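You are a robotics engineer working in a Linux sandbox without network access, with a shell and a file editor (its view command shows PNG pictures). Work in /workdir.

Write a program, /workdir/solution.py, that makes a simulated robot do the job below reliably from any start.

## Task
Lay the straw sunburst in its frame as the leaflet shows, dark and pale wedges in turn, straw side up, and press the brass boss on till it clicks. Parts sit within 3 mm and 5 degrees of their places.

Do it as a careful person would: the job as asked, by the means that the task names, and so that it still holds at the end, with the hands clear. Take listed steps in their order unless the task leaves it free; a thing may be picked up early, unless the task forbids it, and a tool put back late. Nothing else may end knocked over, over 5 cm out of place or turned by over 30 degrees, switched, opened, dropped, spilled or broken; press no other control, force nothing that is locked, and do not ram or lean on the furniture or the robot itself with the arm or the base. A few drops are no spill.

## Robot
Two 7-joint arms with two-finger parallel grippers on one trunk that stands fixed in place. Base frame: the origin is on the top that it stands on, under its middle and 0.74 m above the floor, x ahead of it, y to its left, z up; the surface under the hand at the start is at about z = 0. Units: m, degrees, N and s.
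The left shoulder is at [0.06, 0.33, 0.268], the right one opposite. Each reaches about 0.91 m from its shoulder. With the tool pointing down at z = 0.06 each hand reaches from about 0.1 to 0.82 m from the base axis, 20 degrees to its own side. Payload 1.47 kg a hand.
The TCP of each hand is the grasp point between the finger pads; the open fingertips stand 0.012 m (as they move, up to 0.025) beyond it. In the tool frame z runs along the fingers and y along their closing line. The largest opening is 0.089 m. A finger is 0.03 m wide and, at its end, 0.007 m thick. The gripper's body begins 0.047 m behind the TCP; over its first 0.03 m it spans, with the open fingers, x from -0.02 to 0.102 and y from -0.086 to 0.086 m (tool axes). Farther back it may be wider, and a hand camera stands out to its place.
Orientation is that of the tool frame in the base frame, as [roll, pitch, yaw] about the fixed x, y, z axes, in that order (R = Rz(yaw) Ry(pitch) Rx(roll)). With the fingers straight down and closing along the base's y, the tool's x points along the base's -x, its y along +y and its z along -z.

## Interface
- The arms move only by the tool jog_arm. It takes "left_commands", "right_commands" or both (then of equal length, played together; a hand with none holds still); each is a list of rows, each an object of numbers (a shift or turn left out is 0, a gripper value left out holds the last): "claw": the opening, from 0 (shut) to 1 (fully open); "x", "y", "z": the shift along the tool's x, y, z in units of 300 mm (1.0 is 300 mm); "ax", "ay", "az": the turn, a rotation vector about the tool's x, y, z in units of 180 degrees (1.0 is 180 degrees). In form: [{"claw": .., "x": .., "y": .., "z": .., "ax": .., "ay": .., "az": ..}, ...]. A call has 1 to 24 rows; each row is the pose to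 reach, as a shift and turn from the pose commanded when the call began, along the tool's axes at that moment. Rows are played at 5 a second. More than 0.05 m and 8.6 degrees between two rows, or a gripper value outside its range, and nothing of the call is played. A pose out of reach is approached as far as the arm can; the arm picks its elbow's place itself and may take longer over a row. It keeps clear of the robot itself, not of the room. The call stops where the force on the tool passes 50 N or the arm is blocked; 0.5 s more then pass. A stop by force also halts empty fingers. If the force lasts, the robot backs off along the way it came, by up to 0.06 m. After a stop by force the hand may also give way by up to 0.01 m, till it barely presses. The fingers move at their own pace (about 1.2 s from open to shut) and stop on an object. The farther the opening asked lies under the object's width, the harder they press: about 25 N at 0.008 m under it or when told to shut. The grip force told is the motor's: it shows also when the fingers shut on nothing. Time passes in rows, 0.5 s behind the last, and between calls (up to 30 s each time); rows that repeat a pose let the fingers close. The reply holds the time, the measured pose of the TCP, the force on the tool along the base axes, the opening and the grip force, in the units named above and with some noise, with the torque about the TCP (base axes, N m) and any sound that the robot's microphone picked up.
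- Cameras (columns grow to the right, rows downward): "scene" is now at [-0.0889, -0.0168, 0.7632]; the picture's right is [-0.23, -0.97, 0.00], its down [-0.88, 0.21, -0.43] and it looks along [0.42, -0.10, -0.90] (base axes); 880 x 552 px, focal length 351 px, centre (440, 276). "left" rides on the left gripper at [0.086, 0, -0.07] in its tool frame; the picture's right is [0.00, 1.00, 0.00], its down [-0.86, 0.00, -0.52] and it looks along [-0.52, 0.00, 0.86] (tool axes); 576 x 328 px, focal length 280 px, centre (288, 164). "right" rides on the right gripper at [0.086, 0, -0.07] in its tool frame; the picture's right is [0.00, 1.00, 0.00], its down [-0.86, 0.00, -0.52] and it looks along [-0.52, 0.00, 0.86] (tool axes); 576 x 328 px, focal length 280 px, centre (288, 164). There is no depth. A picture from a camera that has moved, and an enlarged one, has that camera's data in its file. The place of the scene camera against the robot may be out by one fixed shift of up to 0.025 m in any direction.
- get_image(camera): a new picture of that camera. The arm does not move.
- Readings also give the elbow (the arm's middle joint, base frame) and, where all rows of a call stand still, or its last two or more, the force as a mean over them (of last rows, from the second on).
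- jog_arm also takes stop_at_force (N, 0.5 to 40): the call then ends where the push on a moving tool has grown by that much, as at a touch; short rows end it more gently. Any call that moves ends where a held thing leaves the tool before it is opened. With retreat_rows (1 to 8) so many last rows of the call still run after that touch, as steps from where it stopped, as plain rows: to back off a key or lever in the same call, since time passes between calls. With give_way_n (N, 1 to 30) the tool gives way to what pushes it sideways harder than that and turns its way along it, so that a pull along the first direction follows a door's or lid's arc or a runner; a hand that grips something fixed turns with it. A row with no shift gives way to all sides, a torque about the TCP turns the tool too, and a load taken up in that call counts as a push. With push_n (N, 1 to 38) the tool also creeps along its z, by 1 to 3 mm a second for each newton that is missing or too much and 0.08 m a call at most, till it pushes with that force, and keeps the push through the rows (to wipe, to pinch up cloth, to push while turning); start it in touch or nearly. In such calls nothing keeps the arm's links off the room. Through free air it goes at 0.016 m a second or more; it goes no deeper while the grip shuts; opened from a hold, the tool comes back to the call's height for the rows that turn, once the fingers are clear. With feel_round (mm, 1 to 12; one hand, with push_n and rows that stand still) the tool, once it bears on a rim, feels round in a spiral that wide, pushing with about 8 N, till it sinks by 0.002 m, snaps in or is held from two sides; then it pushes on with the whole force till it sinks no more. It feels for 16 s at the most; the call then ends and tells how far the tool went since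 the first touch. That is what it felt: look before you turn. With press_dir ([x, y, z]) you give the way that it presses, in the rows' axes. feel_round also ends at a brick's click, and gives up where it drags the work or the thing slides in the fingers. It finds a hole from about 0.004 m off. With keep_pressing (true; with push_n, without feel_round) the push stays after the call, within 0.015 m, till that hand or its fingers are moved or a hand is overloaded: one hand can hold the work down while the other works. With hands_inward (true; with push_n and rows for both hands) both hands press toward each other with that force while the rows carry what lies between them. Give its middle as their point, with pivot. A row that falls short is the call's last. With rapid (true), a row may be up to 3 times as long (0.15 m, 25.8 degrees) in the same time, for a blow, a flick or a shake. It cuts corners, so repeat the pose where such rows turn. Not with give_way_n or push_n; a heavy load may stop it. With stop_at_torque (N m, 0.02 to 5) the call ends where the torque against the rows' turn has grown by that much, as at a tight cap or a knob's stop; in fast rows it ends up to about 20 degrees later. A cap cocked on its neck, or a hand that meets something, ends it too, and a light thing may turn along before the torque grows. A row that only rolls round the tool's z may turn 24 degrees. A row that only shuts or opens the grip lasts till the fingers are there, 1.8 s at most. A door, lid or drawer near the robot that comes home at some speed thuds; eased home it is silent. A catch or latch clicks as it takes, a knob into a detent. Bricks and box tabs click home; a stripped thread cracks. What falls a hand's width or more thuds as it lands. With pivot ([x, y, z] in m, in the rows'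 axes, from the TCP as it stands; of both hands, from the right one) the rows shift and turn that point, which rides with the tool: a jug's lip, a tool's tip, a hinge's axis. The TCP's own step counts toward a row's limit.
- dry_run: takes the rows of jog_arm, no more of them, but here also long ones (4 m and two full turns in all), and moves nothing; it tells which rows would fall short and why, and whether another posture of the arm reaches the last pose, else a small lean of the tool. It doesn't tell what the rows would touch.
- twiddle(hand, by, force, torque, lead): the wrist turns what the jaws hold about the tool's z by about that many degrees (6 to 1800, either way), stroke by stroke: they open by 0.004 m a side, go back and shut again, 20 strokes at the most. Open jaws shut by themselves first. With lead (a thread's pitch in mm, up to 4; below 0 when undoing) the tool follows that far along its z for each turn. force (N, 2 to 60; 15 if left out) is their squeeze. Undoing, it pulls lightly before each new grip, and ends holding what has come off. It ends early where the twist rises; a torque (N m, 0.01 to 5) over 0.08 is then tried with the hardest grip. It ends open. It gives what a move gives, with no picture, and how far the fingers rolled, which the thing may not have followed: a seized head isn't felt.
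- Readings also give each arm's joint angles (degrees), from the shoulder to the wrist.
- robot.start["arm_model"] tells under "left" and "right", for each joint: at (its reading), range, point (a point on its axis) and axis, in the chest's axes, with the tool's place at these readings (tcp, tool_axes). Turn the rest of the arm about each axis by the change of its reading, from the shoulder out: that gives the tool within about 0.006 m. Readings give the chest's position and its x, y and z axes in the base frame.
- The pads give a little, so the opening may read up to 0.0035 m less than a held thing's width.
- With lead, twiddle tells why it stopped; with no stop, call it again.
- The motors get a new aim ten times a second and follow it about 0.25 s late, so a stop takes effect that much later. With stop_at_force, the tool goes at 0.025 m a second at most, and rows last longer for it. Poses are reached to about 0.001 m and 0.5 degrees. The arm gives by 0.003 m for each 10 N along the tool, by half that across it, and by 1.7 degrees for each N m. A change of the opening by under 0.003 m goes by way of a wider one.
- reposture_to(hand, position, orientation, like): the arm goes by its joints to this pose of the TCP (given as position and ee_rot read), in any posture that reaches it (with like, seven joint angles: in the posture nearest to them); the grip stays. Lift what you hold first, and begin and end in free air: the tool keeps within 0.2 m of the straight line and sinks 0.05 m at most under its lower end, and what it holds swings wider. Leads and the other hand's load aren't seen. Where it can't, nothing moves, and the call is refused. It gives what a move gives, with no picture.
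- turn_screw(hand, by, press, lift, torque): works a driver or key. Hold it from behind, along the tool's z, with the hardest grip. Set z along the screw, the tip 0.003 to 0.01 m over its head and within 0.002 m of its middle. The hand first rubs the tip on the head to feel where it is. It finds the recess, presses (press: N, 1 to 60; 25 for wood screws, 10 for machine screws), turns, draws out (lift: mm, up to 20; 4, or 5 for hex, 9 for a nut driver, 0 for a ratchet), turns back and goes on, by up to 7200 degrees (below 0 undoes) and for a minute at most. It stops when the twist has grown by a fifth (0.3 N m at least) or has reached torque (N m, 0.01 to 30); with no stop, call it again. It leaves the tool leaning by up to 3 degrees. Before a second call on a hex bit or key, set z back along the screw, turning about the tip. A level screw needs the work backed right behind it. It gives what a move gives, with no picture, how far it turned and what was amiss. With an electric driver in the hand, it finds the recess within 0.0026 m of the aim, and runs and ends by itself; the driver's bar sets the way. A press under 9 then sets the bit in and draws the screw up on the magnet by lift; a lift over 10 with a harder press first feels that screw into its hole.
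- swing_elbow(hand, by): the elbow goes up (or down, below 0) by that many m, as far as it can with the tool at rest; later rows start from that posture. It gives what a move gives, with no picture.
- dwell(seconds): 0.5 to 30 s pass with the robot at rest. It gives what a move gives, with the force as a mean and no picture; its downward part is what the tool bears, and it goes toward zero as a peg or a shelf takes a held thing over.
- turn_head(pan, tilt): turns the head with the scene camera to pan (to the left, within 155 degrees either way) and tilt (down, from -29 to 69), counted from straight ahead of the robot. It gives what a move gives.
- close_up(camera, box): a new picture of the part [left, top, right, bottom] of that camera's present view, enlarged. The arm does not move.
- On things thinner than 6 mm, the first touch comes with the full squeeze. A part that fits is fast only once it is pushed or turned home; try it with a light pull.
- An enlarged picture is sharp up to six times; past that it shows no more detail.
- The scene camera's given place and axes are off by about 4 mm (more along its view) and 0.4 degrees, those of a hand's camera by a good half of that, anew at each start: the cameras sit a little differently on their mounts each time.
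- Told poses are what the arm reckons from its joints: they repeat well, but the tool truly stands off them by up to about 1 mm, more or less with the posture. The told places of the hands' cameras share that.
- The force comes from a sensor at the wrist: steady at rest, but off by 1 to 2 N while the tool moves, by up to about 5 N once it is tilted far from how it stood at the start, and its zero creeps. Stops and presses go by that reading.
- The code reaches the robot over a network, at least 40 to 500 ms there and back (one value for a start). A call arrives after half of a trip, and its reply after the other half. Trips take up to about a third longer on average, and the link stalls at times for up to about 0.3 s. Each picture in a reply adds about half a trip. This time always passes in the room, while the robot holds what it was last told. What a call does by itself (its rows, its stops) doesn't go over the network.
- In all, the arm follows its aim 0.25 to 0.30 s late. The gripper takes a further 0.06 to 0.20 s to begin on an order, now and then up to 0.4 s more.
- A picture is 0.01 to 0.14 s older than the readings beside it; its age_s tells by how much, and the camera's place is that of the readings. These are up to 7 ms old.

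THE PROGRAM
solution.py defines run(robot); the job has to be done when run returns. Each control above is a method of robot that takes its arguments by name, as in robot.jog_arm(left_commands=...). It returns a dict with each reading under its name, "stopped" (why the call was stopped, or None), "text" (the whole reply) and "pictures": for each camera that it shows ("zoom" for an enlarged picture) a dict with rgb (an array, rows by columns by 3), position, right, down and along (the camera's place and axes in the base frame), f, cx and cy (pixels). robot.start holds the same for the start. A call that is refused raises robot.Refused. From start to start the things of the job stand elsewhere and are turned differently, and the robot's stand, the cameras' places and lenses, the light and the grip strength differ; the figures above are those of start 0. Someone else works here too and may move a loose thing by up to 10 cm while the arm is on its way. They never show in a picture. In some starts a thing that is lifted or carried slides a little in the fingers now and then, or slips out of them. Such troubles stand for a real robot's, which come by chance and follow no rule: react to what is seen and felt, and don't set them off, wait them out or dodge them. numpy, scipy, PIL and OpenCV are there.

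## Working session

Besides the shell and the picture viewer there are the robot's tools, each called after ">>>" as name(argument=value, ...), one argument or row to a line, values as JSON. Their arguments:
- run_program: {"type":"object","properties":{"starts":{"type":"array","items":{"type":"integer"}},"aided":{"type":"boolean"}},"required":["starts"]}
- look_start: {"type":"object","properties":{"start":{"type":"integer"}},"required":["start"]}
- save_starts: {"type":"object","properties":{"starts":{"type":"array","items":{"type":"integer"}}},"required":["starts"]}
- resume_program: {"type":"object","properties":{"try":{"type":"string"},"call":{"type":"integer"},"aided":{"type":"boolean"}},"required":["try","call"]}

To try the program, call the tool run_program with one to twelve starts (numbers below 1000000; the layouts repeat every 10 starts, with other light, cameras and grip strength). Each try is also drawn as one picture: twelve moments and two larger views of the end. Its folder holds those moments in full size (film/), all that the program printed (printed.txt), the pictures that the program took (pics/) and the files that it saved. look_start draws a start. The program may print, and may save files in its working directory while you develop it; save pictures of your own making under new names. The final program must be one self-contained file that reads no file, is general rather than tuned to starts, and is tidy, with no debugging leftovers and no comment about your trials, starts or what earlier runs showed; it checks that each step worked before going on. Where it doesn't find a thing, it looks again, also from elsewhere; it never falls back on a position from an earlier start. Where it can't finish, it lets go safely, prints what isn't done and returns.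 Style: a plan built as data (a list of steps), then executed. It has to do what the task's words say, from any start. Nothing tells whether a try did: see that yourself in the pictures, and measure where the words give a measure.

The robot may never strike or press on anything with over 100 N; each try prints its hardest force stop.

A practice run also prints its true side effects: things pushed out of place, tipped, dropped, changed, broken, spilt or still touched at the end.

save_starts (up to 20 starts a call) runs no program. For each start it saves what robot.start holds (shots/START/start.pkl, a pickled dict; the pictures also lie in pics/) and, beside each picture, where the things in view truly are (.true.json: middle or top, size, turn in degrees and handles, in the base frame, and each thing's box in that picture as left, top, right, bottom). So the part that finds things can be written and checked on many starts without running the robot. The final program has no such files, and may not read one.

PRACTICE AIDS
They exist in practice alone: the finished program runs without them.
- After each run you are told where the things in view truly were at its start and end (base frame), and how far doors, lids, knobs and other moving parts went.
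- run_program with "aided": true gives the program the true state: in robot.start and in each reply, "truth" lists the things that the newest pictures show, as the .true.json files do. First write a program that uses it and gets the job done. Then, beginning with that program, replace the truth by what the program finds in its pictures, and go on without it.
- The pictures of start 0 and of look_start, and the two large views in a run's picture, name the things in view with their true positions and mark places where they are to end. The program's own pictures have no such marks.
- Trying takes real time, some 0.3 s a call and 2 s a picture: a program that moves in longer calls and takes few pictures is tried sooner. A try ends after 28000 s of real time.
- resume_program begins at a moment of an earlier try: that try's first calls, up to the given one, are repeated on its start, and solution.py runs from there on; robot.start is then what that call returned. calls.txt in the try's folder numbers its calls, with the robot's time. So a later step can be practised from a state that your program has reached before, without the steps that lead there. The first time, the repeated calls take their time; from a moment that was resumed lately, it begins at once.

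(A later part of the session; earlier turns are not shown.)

```bash
cd /workdir && sed -n 300,485p src/g_job.py
```

```text
        for grip in grips_for(part.shape, lie_of(part.shape, part.place), purpose):
            tool = part.place @ grip.tool
            ends = [tool, self.seat_for(cell, arm, grip.held, arm.frame) @ grip.tool] if purpose == LAY else [tool]
            crowded = any(apart(tool, other.base) < 0.2 for other in self.arms if other is not arm)
            if crowded or not all(arm.may_reach(end) for end in ends):
                continue
            hand = self.hand_room(tool, grip.span + 0.012, around)
            if hand < 0.006 or carried(tool, finger_points(grip.span))[:, 2].min() < 0.0005:
                continue
            opening, room = opening_for(tool, grip.span, around)
            seat_room = finger_room(ends[1], grip.span + RELEASE, panel) if purpose == LAY else np.inf
            if room < 0.0012 or seat_room < 0.0003:
                continue
            wants = [(0.004 - room) / 0.001, (0.002 - seat_room) / 0.001, (0.02 - hand) / 0.005,
                     (0.215 - arm.stretch(tool)) / 0.008, 2 * tried.count(grip)]
            wants += [(abs(arm.twist(end)) - 140) / 15 for end in ends]
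            choices.append(Choice(arm, grip, tool, opening, grip.cost + np.maximum(wants, 0).sum()))
        # What one grip can't reach, most of the others at the same attitude can't either.
        ranks = Counter()
        for choice in sorted(choices, key=lambda choice: choice.cost):
            choice.cost += ranks[choice.grip.attitude]
            ranks[choice.grip.attitude] += 1
        return sorted(choices, key=lambda choice: choice.cost)[:20]

    def bears_out(self, choice, part, cell):
        """Whether a dry run finds that the hand can take a part and, if it is to, lay it."""
        arm, grip, hand = choice.arm, choice.grip, hand_points(choice.opening)
        way, lifted, onward = arm.route(choice.view, hand, self.obstacles()), raised(choice.tool, CARRY_HEIGHT), []
        if grip.purpose == LAY:
            seat = self.seat_for(cell, arm, grip.held, arm.frame)
            points = np.vstack([hand, part_points(part.shape, grip.held)])
            onward = arm.route(at_height(seat, CARRY_HEIGHT) @ grip.tool, points, self.obstacles(), lifted)
            onward = onward and onward + [seat @ grip.tool]
        return way is not None and onward is not None and arm.can_follow(way + [choice.tool, lifted] + onward, choice.opening)

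    def choose(self, part, cell, tried, before=None):
        """The best way to take a part, or None. An earlier choice is kept to if it is still good."""
        first = LAY if lie_of(part.shape, part.place) == UPRIGHT else TURN_OVER
        kinds = list(product((first, SHIFT), self.arms_for(part.place)))
        if before:
            kinds.sort(key=lambda kind: kind != (before.grip.purpose, before.arm))
        for purpose, arm in kinds:
            choices = self.choices(arm, part, cell, purpose, tried)
            if before:
                choices.sort(key=lambda choice: choice.cost - 2 * (choice.grip.attitude == before.grip.attitude))
            dev('choices', arm.side, purpose, len(choices))  # DEV
            for afresh in (False, True) if choices else ():
                if afresh:
                    self.straighten(arm)
                elif arm.parked or not choices[0].in_view:
                    self.use(arm)
                for choice in choices:
                    if self.bears_out(choice, part, cell):
                        dev('chosen', purpose, choice.cost, choice.grip.attitude, 'grip', mm(step_between(DOWN, choice.grip.tool))[:3], 'open', (choice.opening - choice.grip.span) * 1e3, 'twist', arm.twist(choice.tool))  # DEV
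                        return choice
                    dev('no', choice.cost, choice.grip.attitude)  # DEV
        return None

    def approach(self, part, cell, tried):
        """Bring a hand over a part; returns the part as seen from there, and the choice of grip if there is one."""
        choice = self.choose(part, cell, tried)
        for _ in range(0 if part.stray else 3):
            if choice:
                self.travel(choice.arm, choice.view, choice.opening)
            old, part = part, self.inspect(choice.arm.look() if choice else self.look_at(part.place, 0.14), part)
            choice = self.choose(part, cell, tried, choice if part.overlaps(old) else None)
            if not choice or choice.in_view:
                break
        if choice and not choice.in_view:
            self.travel(choice.arm, choice.view, choice.opening)
        return part, choice

    def disturb(self, part):
        """Till it is known better, a part that is about to be touched counts as astray."""
        self.loose, self.lead = [other for other in self.loose if other is not part], part.place

    def take(self, part, choice):
        """Grip a part and lift it."""
        arm, grip = choice.arm, choice.grip
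        arm.move([backed(choice.tool, 0.027)], choice.opening, pace=0.02)
        if abs(arm.opening - choice.opening) > 0.0015:
            arm.set_opening(choice.opening)
        arm.settle(backed(choice.tool, 0.025))
        self.disturb(part)
        if arm.feel_down(choice.tool, pace=0.003, force=4.0) > 0.0025:
            raise Trouble("the fingers met something on the way down")
        held = inverse(arm.tool) @ part.place
        arm.set_opening(0.0)
        dev('gripped', grip.span * 1e3, arm.opening * 1e3, mm(step_between(choice.tool, arm.tool)), arm.read('joint angles'))  # DEV
        if not (0.004 if grip.purpose == SHIFT else grip.span - 0.004) < arm.opening < grip.span + 0.004:
            arm.set_opening(choice.opening)
            raise Trouble("the fingers didn't get it")
        # The pads have drawn the part to the middle between them.
        held = grip.held if grip.purpose == SHIFT else pose(y=(grip.held - held)[1, 3]) @ held
        self.hold, self.lead = Hold(arm, part.shape, lie_of(part.shape, part.place), held, arm.opening), None
        arm.move([raised(arm.tool, max(CARRY_HEIGHT - self.hold.bottom, 0.015))], pace=0.012)
        self.check_hold()

    def holds_on(self):
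        return self.hold.arm.opening > max(0.004, self.hold.opening - 0.012)

    def check_hold(self):
        if not self.holds_on():
            raise Trouble("it has left the fingers")

    # -- Moving a part that can't be laid as it lies

    def drag(self, part):
        """Slide a part that no grip has room for, with the shut fingertips on its top."""
        arm = self.arms_for(part.place)[0]
        self.use(arm)
        around, spots = self.low_things(arm, but=part), self.spare_places(arm, part.place)
        middle = carried(part.place, (0, 0, part.shape.height / 2))
        depth = part.shape.solid.entry(carried(inverse(part.place), middle + (0, 0, 1)), -part.place[2:3, :3])[0]
        top = middle + (0, 0, 1 - depth[0])
        shifts = np.array([np.r_[spot[:2, 3] - middle[:2], 0] for spot in spots])
        outline = part_points(part.shape, part.place)
        outline[:, 2] = outline[:, 2].min() + 0.004
        room = np.array([room_for(outline + share * shifts[:, None], around + self.obstacles())
                         for share in np.linspace(0, 1, 8)])
        merit = (np.minimum(room[-1], 0.025) + 3 * np.minimum(room.min(0) - np.minimum(room[0], 0.003), 0)
                 - 0.08 * np.linalg.norm(shifts, axis=1))
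        for shift, lean, twist in product(shifts[np.argsort(-merit)[:4]], (0, 12, 20, 28), (0, 90, -90, 45, -45, 135, -135)):
            tool = fingertips_on(top, pose(yaw=arm.bearing(part.place)) @ motion([0, 0, 0, 0, lean, 0]) @ hand_at(0, 0, 0, twist))
            way = list(takewhile(lambda step: arm.may_reach(step) and finger_room(step, 0.0, around) > 0.001
                                 and self.hand_room(step, 0.0, around) > 0.008,
                                 [tool] + in_steps([tool, pose(*shift) @ tool], 0.005)))
            if len(way) > 3 and self.can_travel(arm, raised(tool, LOOK_RISE), tool, way[-1]):
                break
        else:
            raise Trouble("no hand can get at it")
        dev('drag', top * 1e3, shift * 1e3, len(way), lean, twist)  # DEV
        self.travel(arm, raised(tool, LOOK_RISE), 0.0)
        arm.set_opening(0.0)
        arm.move([raised(tool, 0.012)], pace=0.015)
        self.disturb(part)
        rise = arm.feel_down(raised(tool, -0.005)) - 0.005
        arm.move([raised(tool, rise - 0.0015)])
        arm.move([raised(way[-1], rise - 0.0015)], pace=0.005, stop_at_force=10.0)
        dev('dragged', rise * 1e3, arm.read('contact_force'))  # DEV
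        arm.move([raised(arm.tool, LOOK_RISE)], pace=0.015)
        self.left_at(part.shape, way[-1] @ inverse(tool) @ part.place)

    def turn_over(self):
        """Pass the held wedge to the other hand, which takes it from the straw side."""
        hold, giver = self.hold, self.hold.arm
        taker = next(arm for arm in self.arms if arm is not giver)
        middle = carried(inverse(hold.held), finger_points(hold.opening))[:, 0].max() + 0.004 + PAD_HALF
        options = []
        for spot, end, heading in product(MEETING_PLACES, (0, 180), (0, 180)):
            grip, span = tool_on(hold.shape, UPRIGHT, middle, end, 0, deep_height(hold.shape))
            take = spot @ motion([0, 0, 0, 90 * taker.sign, 0, 0]) @ pose(yaw=heading) @ DOWN
            give = hold.tool_for(take @ inverse(grip))
            if give[2, 2] < 0.3:
                options.append((abs(giver.twist(give)) + abs(taker.twist(take)), grip, give, take))
        options.sort(key=lambda option: option[0] // 100)
        giver.move([at_height(giver.tool, MEETING_PLACES[0][2, 3])], pace=0.02)
        for _, grip, give, take in options:
            if self.can_travel(giver, give):
                break
        else:
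            raise Trouble("the hands have nowhere to meet")
        dev('turn over', hold.lie, middle * 1e3, mm(step_between(np.eye(4), give)), mm(step_between(np.eye(4), take)))  # DEV
        self.travel(giver, give)
        self.check_hold()
        take, opening = hold.place @ grip, min(span + 0.016, FULL_OPENING)
        try:
            self.straighten(taker)
            self.travel(taker, backed(take, 0.07), opening)
            taker.set_opening(opening)
            taker.move([backed(take, 0.025)], pace=0.012)
            taker.move([take], pace=0.003, stop_at_force=4.0)
            taker.set_opening(0.0)
            dev('taken', span * 1e3, taker.opening * 1e3, taker.read('contact_force'), giver.read('joint angles'), taker.read('joint angles'))  # DEV
            if taker.opening < span - 0.008:
                raise Trouble("the other hand didn't get it")
            self.hold = Hold(taker, hold.shape, UPRIGHT, inverse(grip), taker.opening)
        finally:
            free = taker if self.hold is hold else giver
            free.set_opening(min(max(free.opening, span) + 0.016, FULL_OPENING))
            free.move([backed(free.tool, 0.07)], pace=0.012)
            self.straighten(free, parked=True)

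    def set_aside(self):
        """Put the held part down on a free patch of the table, turned so that it can be gripped from either end."""
        hold, arm = self.hold, self.hold.arm
```

```bash
cd /workdir && cat src/e_arm.py src/f_grip.py
```

```text
# ---------------------------------------------------------------------------------------------
# The arms
# ---------------------------------------------------------------------------------------------

FULL_OPENING = 0.089
DOWN = np.diag([1.0, -1.0, -1.0, 1.0])
POLE = whole([prism(rectangle(-0.06, 0.09, -0.035, 0.035), 0.07, 0.13), prism(circle(0.055, 12), 0, 0.8)])
ARM_FOOT = prism(circle(0.066, 12), 0, 0.30)
TURNING_PLACES = [(x, y) for x in np.arange(0.25, 0.56, 0.05) for y in np.arange(-0.65, 0.66, 0.05)]


class Trouble(Exception):
    """Something didn't go as planned; the step may be tried again."""


class Impasse(Exception):
    """The job can't be finished."""


def hand_at(x, y, z, heading):
    """A tool pose with the fingers down and the camera standing out toward `heading`."""
    return pose(x, y, z, heading) @ DOWN


def raised(place, by):
    return pose(z=by) @ place


def at_height(place, z):
    return raised(place, z - place[2, 3])


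def backed(tool, by):
    """A tool pose drawn back along the fingers."""
    return tool @ pose(z=-by)


def finger_points(opening):
    """Points on the ends of both fingers, in the tool's axes."""
    layers = ((0.0, 0.0075), (0.008, 0.0075), (0.016, 0.012), (0.030, 0.014))
    return np.vstack([stacked(dotted(rectangle(-0.015, 0.015, opening / 2, opening / 2 + thick) * (1, s), 0.003),
                              tip_length(opening) - up) for up, thick in layers for s in (1, -1)])


def hand_points(opening):
    """Points on the whole hand with its camera and wrist, in the tool's axes."""
    knuckle, finger = max(0.06, 0.042 + opening / 2), opening / 2 + 0.012
    return np.vstack([stacked(dotted(rectangle(-0.016, 0.016, -finger, finger), 0.02), 0.025, -0.01),
                      stacked(dotted(rectangle(-0.022, 0.022, -knuckle, knuckle), 0.03), -0.047, -0.08),
                      stacked(dotted(rectangle(-0.022, 0.104, -0.05, 0.05), 0.03), -0.047, -0.08),
                      stacked(dotted(rectangle(-0.042, 0.104, -0.05, 0.05), 0.03), -0.09, -0.13),
                      stacked(circle(0.055, 12), -0.17, -0.21, -0.25, -0.30)])


def swept(a, b, turn):
    """Poses that lead straight from a to b while turning so far about the vertical."""
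    count = int(abs(turn) // 80) + 1
    lean = step_between(pose(yaw=turn) @ a, b) * (0, 0, 0, 1, 1, 1)
    poses = []
    for share in np.arange(1, count + 1) / count:
        place = pose(yaw=turn * share) @ a @ motion(lean * share)
        place[:3, 3] = a[:3, 3] + (b[:3, 3] - a[:3, 3]) * share
        poses.append(place)
    return poses


def in_steps(poses, pace):
    """The way through some poses, cut into rows of at most `pace` metres and 8 degrees."""
    way = []
    for a, b in zip(poses, poses[1:]):
        step = step_between(a, b)
        count = int(max(np.linalg.norm(step[:3]) / pace, np.linalg.norm(step[3:]) / 8.0)) + 1
        way += [a @ motion(step * k / count) for k in range(1, count + 1)]
    return way


class Arm:
    """One arm with its gripper and camera."""

    REST = hand_at(0.34, 0.0, 0.30, 0.0)
    PARKED, PARK_BEARING = hand_at(0.46, 0.0, 0.38, 0.0), 80.0

    def __init__(self, robot, side):
        self.robot, self.side, self.reading = robot, side, robot.start
        self.sign = 1 if side == "right" else -1
        self.base = pose(*np.add(robot.start["chest position"], robot.start["arm_model"][side]["point"][0])[:2])
        self.mount, self.frame = np.eye(4), None
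        self.parked = self.clicked = False

    def read(self, name):
        return np.array(self.reading[f"{self.side}_{name}"], float)

    @property
    def tool(self):
        place = np.eye(4)
        place[:3, :3] = Rotation.from_euler("xyz", self.read("ee_rot"), degrees=True).as_matrix()
        place[:3, 3] = self.read("position")
        return place

    @property
    def opening(self):
        return float(self.read("opening"))

    def look(self):
        data = self.robot.get_image(camera=self.side)["pictures"][self.side]
        return Picture(data, self.mount, self.tool, self.opening)

    # -- Planning

    def bearing(self, place):
        """The direction in which a pose lies from the arm's base."""
        x, y = place[:2, 3] - self.base[:2, 3]
        return np.degrees(np.arctan2(y, x))

    def twist(self, tool):
        """About the angle that the last joint has at a tool pose."""
        return wrapped(self.bearing(tool) - yaw_of(tool))

    def stretch(self, tool):
        """How far the wrist is from the arm's base at a tool pose."""
        return apart(backed(tool, 0.27), self.base)

    def may_reach(self, tool):
        """A quick guess, ahead of a dry run."""
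        return 0.19 < self.stretch(tool) < 0.82 and abs(self.twist(tool)) < 168

    def route(self, goal, points, obstacles, start=None):
        """Poses that take some points on the tool to a goal clear of obstacles, or None."""
        if start is None:
            start = self.tool
            wound = 360 * round((self.sign * self.read("joint angles")[6] - self.twist(start)) / 360)
        else:
            wound = 0
        turn = self.bearing(goal) - self.bearing(start) + self.twist(start) + wound - self.twist(goal)

        def margins(poses):
            cloud, wrist = carried_by_each(poses, points), [self.stretch(place) - 0.21 for place in poses]
            return np.array([wrist] + [room_for(cloud, [obstacle]) for obstacle in obstacles]).T

        def ways():
            yield swept(start, goal, turn)
            ends, height = np.array([start[:2, 3], goal[:2, 3]]), (start[2, 3] + goal[2, 3]) / 2
            for spot in sorted(TURNING_PLACES, key=lambda spot: np.linalg.norm(ends - spot, axis=1).sum()):
                before, after = start.copy(), goal.copy()
                before[:3, 3] = after[:3, 3] = (*spot, height)
                yield [before] + swept(before, after, turn) + [goal]

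        needed = np.minimum(margins([start, goal]).min(0) - 0.003, 0.025)
        return next((way for way in ways() if (margins(in_steps([start] + way, 0.03)) >= needed).all()), None)

    def can_follow(self, poses, opening):
        try:
            return "every row is in reach" in self.robot.dry_run(**self.rows(poses, opening))["text"]
        except self.robot.Refused:
            return False

    # -- Moving

    def rows(self, poses, opening):
        rows, turn = [], np.zeros(3)
        for target in poses:
            shift, short = np.split(step_between(self.tool, target), 2)
            turn = short + 360 * unit(short) * round((turn - short) @ unit(short) / 360)
            rows.append(dict(zip(("x", "y", "z", "ax", "ay", "az"), np.r_[shift / 0.3, turn / 180].tolist())))
            if opening is not None:
                rows[-1]["claw"] = float(np.clip(opening / FULL_OPENING, 0.0, 1.0))
        return {f"{self.side}_commands": rows}

    def play(self, poses, opening=None, **options):
        """Run through up to 24 poses; returns why the call was stopped, or None."""
        try:
            self.reading = self.robot.jog_arm(**self.rows(poses, opening), **options)
        except self.robot.Refused as refusal:
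            raise Trouble(f"a move was refused ({refusal})") from refusal
        self.clicked |= bool(re.search(r"^heard.*(snap|click)", self.reading["text"], re.MULTILINE))
        return self.reading["stopped"]

    def move(self, poses, opening=None, pace=0.04, **options):
        """Go through some poses, or raise Trouble."""
        way = in_steps([self.tool] + poses, pace)
        for first in range(0, len(way), 20):
            part = way[first:first + 20]
            stop = self.play(part, opening, **options)
            if stop or np.linalg.norm(self.tool[:3, 3] - part[-1][:3, 3]) > 0.006:
                raise Trouble(f"the {self.side} arm stopped short ({stop})")

    def settle(self, target):
        """Go to a pose close by, as exactly as the motors can."""
        for _ in range(3):
            self.move([target], pace=0.006)
            error = step_between(self.tool, target)
            if np.linalg.norm(error[:2]) < 0.0003 and abs(error[5]) < 0.25:
                return

    def feel_down(self, target, pace=0.001, force=3.0):
        """Go down toward a pose till something is touched; returns how far above it the tool ends."""
        way = in_steps([self.tool, target], pace)
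        for first in range(0, len(way), 24):
            if self.play(way[first:first + 24], stop_at_force=force):
                break
        return self.tool[2, 3] - target[2, 3]

    def set_opening(self, opening):
        self.play([self.tool] * 2, opening)

    def rest(self, parked=False):
        """Take up a plain posture high over the table: facing ahead, or parked out to the side."""
        target, posture = self.base @ self.REST, [0.0, -27.0, 0.0, 131.0, 0.0, 76.0, 0.0]
        if parked:
            target = self.base @ pose(yaw=-self.sign * self.PARK_BEARING) @ self.PARKED
            posture = [-self.PARK_BEARING, -8.0, 0.0, 97.0, 0.0, 90.0, 0.0]
        angles = Rotation.from_matrix(target[:3, :3]).as_euler("xyz", degrees=True)
        try:
            self.reading = self.robot.reposture_to(hand=self.side, position=target[:3, 3].tolist(),
                                                   orientation=angles.tolist(), like=posture)
        except self.robot.Refused as refusal:
            raise Trouble(f"the {self.side} arm can't take up a plain posture ({refusal})") from refusal
        self.parked = parked

    @property
    def askew(self):
        """Whether the elbow has drifted far to one side."""
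        return np.abs(self.read("joint angles")[[2, 4]]).max() > 45.0


# ---------------------------------------------------------------------------------------------
# Grips
# ---------------------------------------------------------------------------------------------

PAD_HALF = 0.015
LAY, TURN_OVER, SHIFT = "lay", "turn over", "shift"


@dataclass(eq=False)
class Grip:
    """A way to take a part: to lay it, to turn it over, or only to shift it to a better place.

    `tool` is the tool's pose in the part's axes and `span` the part's width across the fingers then;
    `held` is the part's pose in the tool's axes once the fingers have squared it.
    """
    purpose: str
    tool: np.ndarray
    span: float
    held: np.ndarray
    cost: float
    attitude: tuple


def tool_on(shape, lie, middle, heading, lean, height):
    """The pose of the tool whose fingertips straddle a lying part at some x, and the part's width there."""
    stance, edges = shape.lies[lie] @ pose(x=middle, yaw=heading), shape.solid.edges
    outline = carried(inverse(stance), np.linspace(edges[:, 0], edges[:, 1], 2400 // len(edges)).reshape(-1, 3))
    across = outline[np.abs(outline[:, 0]) <= PAD_HALF, 1]
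    span, height = np.ptp(across), height + PAD_HALF * abs(np.sin(np.radians(lean)))
    stance = stance @ pose(y=(across.max() + across.min()) / 2, z=height)
    return stance @ motion([0, 0, 0, 0, lean, 0]) @ pose(z=tip_length(min(span, FULL_OPENING))) @ DOWN, span


def deep_height(shape):
    """How high over a part's underside the fingertips are in a deep grip."""
    return max(0.0017, 0.4 * shape.finger_height)


@cache
def grips_for(shape, lie, purpose):
    """The grips on a lying part that serve a purpose, best first.

    A wedge tapers, so the pads pinch it with the edges nearer its wide end: `along` is how far from
    its centre of mass. To be turned over it is taken near its tip, which leaves room for the other hand.
    """
    rough = purpose == SHIFT
    if shape is BOSS:
        stances = [(0.0, heading, heading, 0.0) for heading in range(0, 360, 15)]
    else:
        last = -0.015 if purpose == TURN_OVER else min(shape.outline[1:3, 0].min() - 0.003, 0.021)
        stances = [(along - PAD_HALF, end + slant, end, abs(along) / 0.008 + abs(slant) / 15 + end / 120)
                   for along in np.arange(-0.024, last, 0.008 if rough else 0.004)
                   for end in (0, 180) for slant in ((0, 15, -15, 30, -30) if rough else [0])]
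    deep = deep_height(shape) if lie <= UPSIDE_DOWN else 0.002
    depths = [(0, shape.finger_height if purpose == LAY else deep, 0.0)]
    if rough:
        depths += [(lean, deep, abs(lean) / 8) for lean in (8, -8, 16, -16, 24, -24)]
        depths += [(0, shape.height - 0.0035, 2.0)]
    grips = []
    for (middle, heading, squared, cost), (lean, height, extra) in product(stances, depths):
        pinch_rise = max(0.0, -2 * PAD_HALF * np.sin(np.radians(lean)) * np.cos(np.radians(squared)))
        if shape is BOSS or height + pinch_rise < shape.height - 0.003:
            tool, span = tool_on(shape, lie, middle, heading, lean, height)
            held = inverse(tool_on(shape, lie, middle, squared, lean, height)[0])
            grips.append(Grip(purpose, tool, span, held, cost + extra, (heading, lean)))
    return sorted((grip for grip in grips if grip.span < FULL_OPENING - 0.010), key=lambda grip: grip.cost)


def finger_room(tool, opening, scene):
    """How far the fingers stay off those solids of a scene that stand higher than their tips."""
    points = carried(tool, finger_points(opening))
    lowest = points[:, 2].min()
    near = [(solid, place) for solid, place in scene
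            if apart(place, tool) < 0.25 and carried(place, solid.corners)[:, 2].max() > lowest]
    return room_for(points, near) if near else np.inf


def opening_for(tool, span, scene):
    """The opening with which the fingers best go down round a part, and the least room they then have."""
    choices = []
    for margin in (0.006, 0.004, 0.0025):
        opening = min(span + 2 * margin, FULL_OPENING)
        choices.append((opening, min(margin, finger_room(tool, opening, scene))))
        if choices[-1][1] >= margin:
            break
    return max(choices, key=lambda choice: choice[1])


def part_points(shape, place):
    """Points round the foot and the top of a part."""
    return carried(place, stacked(dotted(shape.outline, 0.01), 0.0, shape.height))


def fingertips_on(point, attitude):
    """The pose, at some attitude, in which the shut fingertips touch a point from above."""
    tips = carried(attitude, finger_points(0.0))
    return pose(*(point - tips[tips[:, 2] < tips[:, 2].min() + 0.0005].mean(0))) @ attitude
```

```bash
cd /workdir && cat src/c_vision.py src/d_trace.py
```

```text
# ---------------------------------------------------------------------------------------------
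# Pictures, and fitting solids to the edges in them
# ---------------------------------------------------------------------------------------------

def linear(colours):
    return (colours / 255) ** 2.2


def sampled(image, pixels):
    where = [pixels[..., 1] - 0.5, pixels[..., 0] - 0.5]
    return np.stack([map_coordinates(image[:, :, c], where, order=1, mode="nearest") for c in range(3)], -1)


class Picture:
    """A picture with its camera. `fingers` are the (solid, pose) pairs that ride in front of it."""

    def __init__(self, data, mount=np.eye(4), tool=None, opening=None):
        self.rgb = np.asarray(data["rgb"])[:, :, :3].astype(np.float32)
        self.smooth = cv2.GaussianBlur(self.rgb, (0, 0), 0.7)
        self.light = cv2.GaussianBlur(linear(self.rgb), (0, 0), 0.7)
        self.focal, self.centre = float(data["f"]), np.array([data["cx"], data["cy"]], float)
        self.size = np.array(self.rgb.shape[1::-1])
        self.told = np.eye(4)
        axes = np.array([data["right"], data["down"], data["along"]], float).T
        self.told[:3, :3] = Rotation.from_matrix(axes).as_matrix()
        self.told[:3, 3] = data["position"]
        self.camera = self.told @ mount
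        self.tool = tool
        self.fingers = [] if tool is None else [(solid, tool) for solid in finger_solids(opening)]

    @property
    def eye(self):
        return self.camera[:3, 3]

    def project(self, points, camera=None):
        camera = self.camera if camera is None else camera
        local = (np.asarray(points) - camera[:3, 3]) @ camera[:3, :3]
        return self.centre + self.focal * local[..., :2] / np.maximum(local[..., 2:], 1e-3)

    def rays(self, pixels):
        flat = (np.asarray(pixels, float) - self.centre) / self.focal
        return unit(np.concatenate([flat, np.ones_like(flat[..., :1])], -1) @ self.camera[:3, :3].T)

    def on_level(self, pixels, z):
        """The points at height z that some pixels show."""
        rays = self.rays(pixels)
        return self.eye + rays * (z - self.eye[2]) / np.minimum(rays[..., 2:], -1e-3)

    def inside(self, pixels, margin=0.0):
        return np.all((pixels >= margin) & (pixels <= self.size - margin), axis=-1)

    def expected(self, scene, pixels):
        """The distance and rough colour of what a scene, the fingers and the table show at pixels."""
        rays = self.rays(pixels)
        depth = -self.eye[2] / np.minimum(rays[:, 2], -1e-6)
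        colour = np.tile(np.array(TABLE_COLOUR, float), (len(rays), 1))
        for solid, place in scene + self.fingers:
            box = self.project(carried(place, solid.corners))
            near = np.flatnonzero(np.all((pixels >= box.min(0) - 1) & (pixels <= box.max(0) + 1), 1))
            if len(near):
                local = rays[near] @ place[:3, :3]
                distance, faces = solid.entry(carried(inverse(place), self.eye), local)
                closer = (distance < depth[near]) & ((solid.planes[faces, :3] * local).sum(1) < -solid.mirrors_under)
                depth[near[closer]] = distance[closer]
                colour[near[closer]] = solid.palette[solid.shades(place)[faces[closer]]]
        return depth, colour

    def silhouette(self, solid, place):
        """The outline, in pixels, of a solid at a pose."""
        return cv2.convexHull(self.project(carried(place, solid.corners)).astype(np.float32))[:, 0]

    def cover(self, scene, grow=0):
        """A mask of the pixels that a scene's solids cover."""
        mask = np.zeros(self.rgb.shape[:2], np.uint8)
        for solid, place in scene:
            fill(mask, self.silhouette(solid, place))
        return grown(mask, grow)


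def fill(mask, outline):
    cv2.fillConvexPoly(mask, np.round(np.clip(outline - 0.5, -8000, 8000) * 16).astype(np.int32), 1, shift=4)
    return mask


def grown(mask, pixels):
    kernel = cv2.getStructuringElement(cv2.MORPH_ELLIPSE, (2 * pixels + 1,) * 2)
    return cv2.dilate(mask.astype(np.uint8), kernel) > 0


@dataclass
class Matches:
    """Points on a model's edges, and where one picture shows those edges."""
    picture: Picture
    points: np.ndarray
    normals: np.ndarray
    pixels: np.ndarray
    sought: int

    def errors(self, shift=np.eye(4), camera=None):
        shown = self.picture.project(carried(shift, self.points), camera)
        return ((shown - self.pixels) * self.normals).sum(1)


# Colour weights that tell straw and brass from wood whatever the shading: one set for colours as
# they are stored, one for linear light.
TEAL, TEAL_LIGHT = unit((-2.0, 1.0, 1.0)), unit((-0.55, 0.3, 0.7))
YELLOW, YELLOW_LIGHT = unit((0.0, 0.78, -1.0)), unit((0.0, 0.58, -1.0))


def edge_points(picture, model):
    """Points along a model's edges that fall in a picture, and the edges' normals there."""
    edges = np.vstack([carried(place, solid.edges) for solid, place in model])
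    spans = edges[:, 1] - edges[:, 0]
    spacing = 4.0 * np.linalg.norm(edges.mean(1) - picture.eye, axis=1) / picture.focal
    counts = np.ceil(np.linalg.norm(spans, axis=1) / spacing).astype(int)
    shares = np.concatenate([(np.arange(count) + 0.5) / count for count in counts])
    points = np.repeat(edges[:, 0], counts, axis=0) + np.repeat(spans, counts, axis=0) * shares[:, None]
    pixels = picture.project(points)
    tangents = picture.project(points + np.repeat(spans / counts[:, None], counts, axis=0)) - pixels
    keep = picture.inside(pixels, 4.0) & (np.linalg.norm(tangents, axis=1) > 1.5)
    return points[keep], unit(tangents[keep, ::-1] * (1, -1))


def match_edges(picture, model, rest, reach):
    """Look, within `reach` pixels, for each edge of a model that should show a clear contrast."""
    points, normals = edge_points(picture, model)
    pixels = picture.project(points)
    beside = np.vstack([pixels + normals * offset for offset in (-0.3, 0.3, -1.6, 1.6)])
    depth, colour = picture.expected(model + rest, beside)
    depth, colour = depth.reshape(4, -1), colour.reshape(4, -1, 3)
    visible = depth[:2].max(0) > np.linalg.norm(points - picture.eye, axis=1) - 0.0015
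    teal, brass = colour @ TEAL, colour @ YELLOW > 30
    by_teal = ((teal[2] * teal[3] < 0) & (teal[2:].max(0) > 25) & (colour != CORK_COLOUR).any(2).all(0)
               & ((teal[:2] * teal[2:] > 0) | (np.abs(teal[:2]) < 25)).all(0))
    by_yellow = (brass[2] != brass[3]) & (brass[:2] == brass[2:]).all(0)
    by_colour = ((np.linalg.norm(colour[3] - colour[2], axis=1) > 70)
                 & (np.linalg.norm(colour[:2] - colour[2:], axis=2).max(0) < 65) & ~brass.any(0))
    keep = visible & np.isfinite(colour).all((0, 2)) & (by_teal | by_yellow | by_colour)
    points, normals, pixels, (before, behind) = points[keep], normals[keep], pixels[keep], colour[2:, keep]
    by_teal, by_tint = by_teal[keep, None], (by_teal | by_yellow)[keep, None]

    steps = np.arange(-reach - 1.5, reach + 1.51, 0.5)
    line = pixels[:, None] + normals[:, None] * steps[:, None]
    along = normals[:, None, ::-1] * (1.5, -1.5)

    def profiles(image):
        return sum(sampled(image, line + along * k) for k in (-1, 0, 1)) / 3

    def slopes(profile, contrast, tint):
        slope = profile[:, 2:] - profile[:, :-2]
        contrast = np.where(by_tint, (contrast * tint).sum(1, keepdims=True) * tint, contrast)
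        return slope, np.einsum("ijk,ik->ij", slope, unit(contrast)), np.linalg.norm(contrast, axis=1)

    # At the border of straw, changes among the other colours, or within the straw, don't count.
    profile = profiles(picture.smooth)
    profile = np.where(by_teal[..., None], np.clip(profile @ TEAL, -15, 30)[..., None] * TEAL, profile)
    slope, rise, contrast = slopes(profile, behind - before, np.where(by_teal, TEAL, YELLOW))
    rise *= np.clip(rise / np.maximum(np.linalg.norm(slope, axis=2), 1e-6) + by_tint, 0, 1)
    peak = (rise[:, 2:-2] >= rise[:, 1:-3]) & (rise[:, 2:-2] > rise[:, 3:-1])
    merit = peak * rise[:, 2:-2] * (1 - 0.6 * (steps[3:-3] / reach) ** 2)
    found = merit.max(1, initial=0) > 0.045 * contrast

    # The lens blurs light, so only in linear light does the steepest slope lie on the edge itself.
    tint = np.where(by_teal, TEAL_LIGHT, YELLOW_LIGHT)
    _, rise, _ = slopes(profiles(picture.light), linear(behind) - linear(before), tint)
    rows, near = np.arange(len(points)), merit.argmax(1)[:, None] + (1, 2, 3)
    best = near[rows, rise[rows[:, None], near].argmax(1)]
    low, top, high = (rise[rows, best + k] for k in (-1, 0, 1))
    offset = steps[best + 1] + np.clip(0.25 * (low - high) / np.minimum(low - 2 * top + high, -1e-9), -0.5, 0.5)
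    return Matches(picture, points[found], normals[found], (pixels + normals * offset[:, None])[found], len(points))


@dataclass
class Fit:
    """A fitted pose; `support` is the share of the sought edge points that were found there."""
    place: np.ndarray
    support: float
    count: int


LEVEL = (0.02, 0.02, 1e-6, 1e-3, 1e-3, 20.0)


def tempered(errors, scale):
    """Errors, with those far beyond `scale` counting for little."""
    return np.sign(errors) * scale * np.sqrt(np.log1p((errors / scale) ** 2))


def fit_pose(pictures, body, guess, rest=(), spread=LEVEL, reaches=(8, 5, 3, 2)):
    """Move a body, a list of (solid, pose in the body's axes), till its edges lie on the pictures'.

    `spread` says how far the guess may be off along and about each of its axes.
    """
    spread, step = np.array(spread), np.zeros(6)
    for reach in reaches:
        place = guess @ motion(step * spread)
        model = moved(body, place)
        matches = [match_edges(picture, model, list(rest), reach) for picture in pictures]
        back, scale = inverse(place), max(0.4, reach / 5)

        def errors(values):
            shift = guess @ motion(values * spread) @ back
            return np.concatenate([m.errors(shift) for m in matches])

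        step = least_squares(lambda v: np.r_[tempered(errors(v), scale), v], step, max_nfev=15).x
    count = int((np.abs(errors(step)) < 1.5).sum())
    return Fit(guess @ motion(step * spread), count / max(1, sum(m.sought for m in matches)), count)


def calibrate(pictures, body, frame, mount):
    """The frame's pose and the hand camera's true place on its mount, from views all round."""
    spread = np.array(LEVEL + (0.003,) * 3 + (0.3,) * 3)
    values = np.zeros(12)
    for reach in (7, 4, 3, 2):
        step = values * spread
        place = frame @ motion(step[:6])
        for picture in pictures:
            picture.camera = picture.told @ mount @ motion(step[6:])
        model = moved(body, place)
        matches = [match_edges(picture, model, [], reach) for picture in pictures]

        def errors(trial):
            shift = frame @ motion(trial[:6] * spread[:6]) @ inverse(place)
            offset = mount @ motion(trial[6:] * spread[6:])
            return np.concatenate([m.errors(shift, m.picture.told @ offset) for m in matches])

        values = least_squares(lambda v: np.r_[tempered(errors(v), 0.7) / 10, v], values, max_nfev=15).x
    step, count = values * spread, int((np.abs(errors(values)) < 1.0).sum())
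    fit = Fit(frame @ motion(step[:6]), count / max(1, sum(m.sought for m in matches)), count)
    return fit, mount @ motion(step[6:])



# ---------------------------------------------------------------------------------------------
# Tracing a stray part, which may lie on any face and on top of other things
# ---------------------------------------------------------------------------------------------

def tints(colours):
    """Colours as two hues and a brightness, each in units of its usual spread."""
    r, g, b = np.moveaxis(colours, -1, 0)
    total = r + g + b + 40
    return np.stack([(g + b - 2 * r) / total / 0.16, (g - b) / total / 0.10, np.log(total) / 0.45], -1)


class Evidence:
    """For each pixel, how much better each colour of a missing solid explains it than a known scene does."""

    STEP, WORST, ANYTHING = 2, 6.0, 3.0
    DEEP_SHADES = np.array([(14, 26, 16), (24, 48, 48)], float)

    def __init__(self, picture, scene, solid):
        self.picture, self.solid = picture, solid
        grid = np.stack(np.meshgrid(*[np.arange(1, size, self.STEP) for size in picture.size]), -1)
        depth, known = picture.expected(scene, grid.reshape(-1, 2))
        self.depth, known = depth.reshape(grid.shape[:2]), known.reshape(*grid.shape[:2], 3)
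        seen = sampled(picture.smooth, grid)
        seen = tints(seen * np.clip(np.nanmedian(known / (seen + 1), axis=(0, 1)), 0.7, 1.4))

        def misfit(colours, worst):
            return np.fmin(((seen - tints(colours)) ** 2).sum(-1), worst)

        base = np.min([misfit(np.roll(known, shift, (0, 1)), self.ANYTHING)
                       for shift in product((-1, 0, 1), repeat=2)], axis=0)
        clear = ~glare_mask(picture)[grid[..., 1], grid[..., 0]]
        misfits = np.array([misfit(colour, self.WORST) for colour in solid.palette])
        misfits[1] = np.min([misfits[1]] + [misfit(colour, self.WORST) for colour in self.DEEP_SHADES], axis=0)
        self.gains = (base - misfits) * clear

    def cells(self, points):
        """The rows and columns at which points show, and whether nothing known hides them."""
        pixels = self.picture.project(points)
        columns, rows = np.moveaxis(np.clip(pixels, 0, self.picture.size - 2).astype(int) // self.STEP, -1, 0)
        distance = np.linalg.norm(points - self.picture.eye, axis=-1)
        return rows, columns, self.picture.inside(pixels) & (distance < self.depth[rows, columns] + 0.002)

    def near(self, points):
        """How much of the missing solid's colours shows round some points."""
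        rows, columns, shown = self.cells(points)
        return cv2.GaussianBlur(np.maximum(self.gains.max(0), 0), (0, 0), 7)[rows, columns] * shown

    def merits(self, places, points, faces):
        """The gain that the solid brings at each of some poses, given the points of its skin there."""
        rows, columns, shown = self.cells(points)
        normals = self.solid.planes[faces, :3] @ places[:, :3, :3].transpose(0, 2, 1)
        facing = np.maximum((unit(self.picture.eye - points) * normals).sum(-1), 0)
        return (self.gains[self.solid.shades(places)[:, faces], rows, columns] * facing * shown).mean(1)


class Relief:
    """The heights of a scene's tops round a place."""

    STEP, SIZE = 0.001, 600

    def __init__(self, scene, place):
        self.origin = place[:2, 3] - self.STEP * self.SIZE / 2
        self.heights = np.zeros((self.SIZE, self.SIZE))
        for solid, local in scene:
            corners = carried(local, solid.corners)
            outline = cv2.convexHull(np.float32((corners[:, :2] - self.origin) / self.STEP))[:, 0]
            covered = fill(np.zeros(self.heights.shape, np.uint8), outline)
            self.heights = np.maximum(self.heights, covered * corners[:, 2].max())

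    def clearances(self, points):
        cells = np.clip(((points[..., :2] - self.origin) / self.STEP).astype(int), 0, self.SIZE - 1)
        return points[..., 2] - self.heights[cells[..., 1], cells[..., 0]]


def levelled(pictures, shape, fit, scene):
    """A fit made anew with the part flat on the table, if it is nearly so and the pictures agree."""
    lie = shape.lies[lie_of(shape, fit.place)]
    lying = fit.place @ lie
    if tilt_of(lying) > 8 or lying[2, 3] > 0.004:
        return fit
    level = fit_pose(pictures, [(shape.solid, inverse(lie))], pose(*lying[:2, 3], 0, yaw_of(lying)), scene, LEVEL, (4, 3, 2))
    return Fit(level.place @ inverse(lie), level.support, level.count) if level.support > fit.support - 0.08 else fit


def trace(pictures, shape, lead, scene):
    """The pose of a part that lies within a hand's length of some place, among a known scene; or None."""
    views, relief = [Evidence(picture, scene, shape.solid) for picture in pictures], Relief(scene, lead)

    def merits(places, count):
        skin, faces = shape.solid.skin(count)
        points = carried_by_each(places, skin)
        gaps = relief.clearances(points)
        sunk, afloat = np.maximum(-gaps - 0.001, 0).mean(1), np.maximum(gaps.min(1) - 0.001, 0)
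        propped = gaps.mean(1) - shape.height / 2
        gain = 4 * np.mean([view.merits(places, points, faces) for view in views], axis=0)
        return gain - sunk / 0.001 - afloat / 0.01 - np.maximum(propped, 0) / 0.04

    spots = np.array([(x, y, 0) for x, y in product(np.arange(-0.16, 0.161, 0.008), repeat=2)]) + lead[:3, 3]
    spots[:, 2] += 0.008 - relief.clearances(spots)
    spots = spots[np.argsort(-sum(view.near(spots) for view in views))[:150]]
    starts = []
    for lie in shape.lies:
        places = np.array([pose(x, y, 0, yaw) for x, y, _ in spots for yaw in range(0, 360, 15)]) @ inverse(lie)
        gaps = relief.clearances(carried_by_each(places, shape.solid.skin(120)[0]))
        places[:, 2, 3] -= np.percentile(gaps, 8, axis=1)
        starts += list(places[np.argsort(-merits(places, 120))[:10]])

    places, random = np.array(starts), np.random.default_rng(0)
    for keep, size, count in ((40, 1.0, 120), (16, 0.6, 240), (8, 0.3, 480), (4, 0.15, 960)):
        places = places[np.argsort(-merits(places, count))[:keep]]
        for _ in range(8):
            steps = random.normal(size=(30, 6)) * (random.random((30, 6)) < 0.5) * (0.006, 0.003, 0.003, 10, 5, 5)
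            around = places[:, None] @ np.array([np.eye(4)] + [motion(step * size) for step in steps])
            best = merits(around.reshape(-1, 4, 4), count).reshape(len(places), -1).argmax(1)
            places = around[np.arange(len(places)), best]

    fits = [fit_pose(pictures, whole([shape.solid]), place, scene, (0.003,) * 3 + (4.0,) * 3, (5, 3, 2, 2))
            for place in places]
    fits = [levelled(pictures, shape, fit, scene) for fit in fits]
    worth = merits(np.array([fit.place for fit in fits]), 960)
    best = int(np.argmax(worth + [fit.support for fit in fits]))
    dev('traced', merits(places, 960), worth, np.array([fit.support for fit in fits]), fits[best].count, 'lie', lie_of(shape, fits[best].place), 'tilt', tilt_of(fits[best].place @ shape.lies[lie_of(shape, fits[best].place)]), fits[best].place[:3, 3] * 1e3, yaw_of(fits[best].place))  # DEV
    return fits[best].place if worth[best] > 0.25 and fits[best].support > 0.55 else None
```

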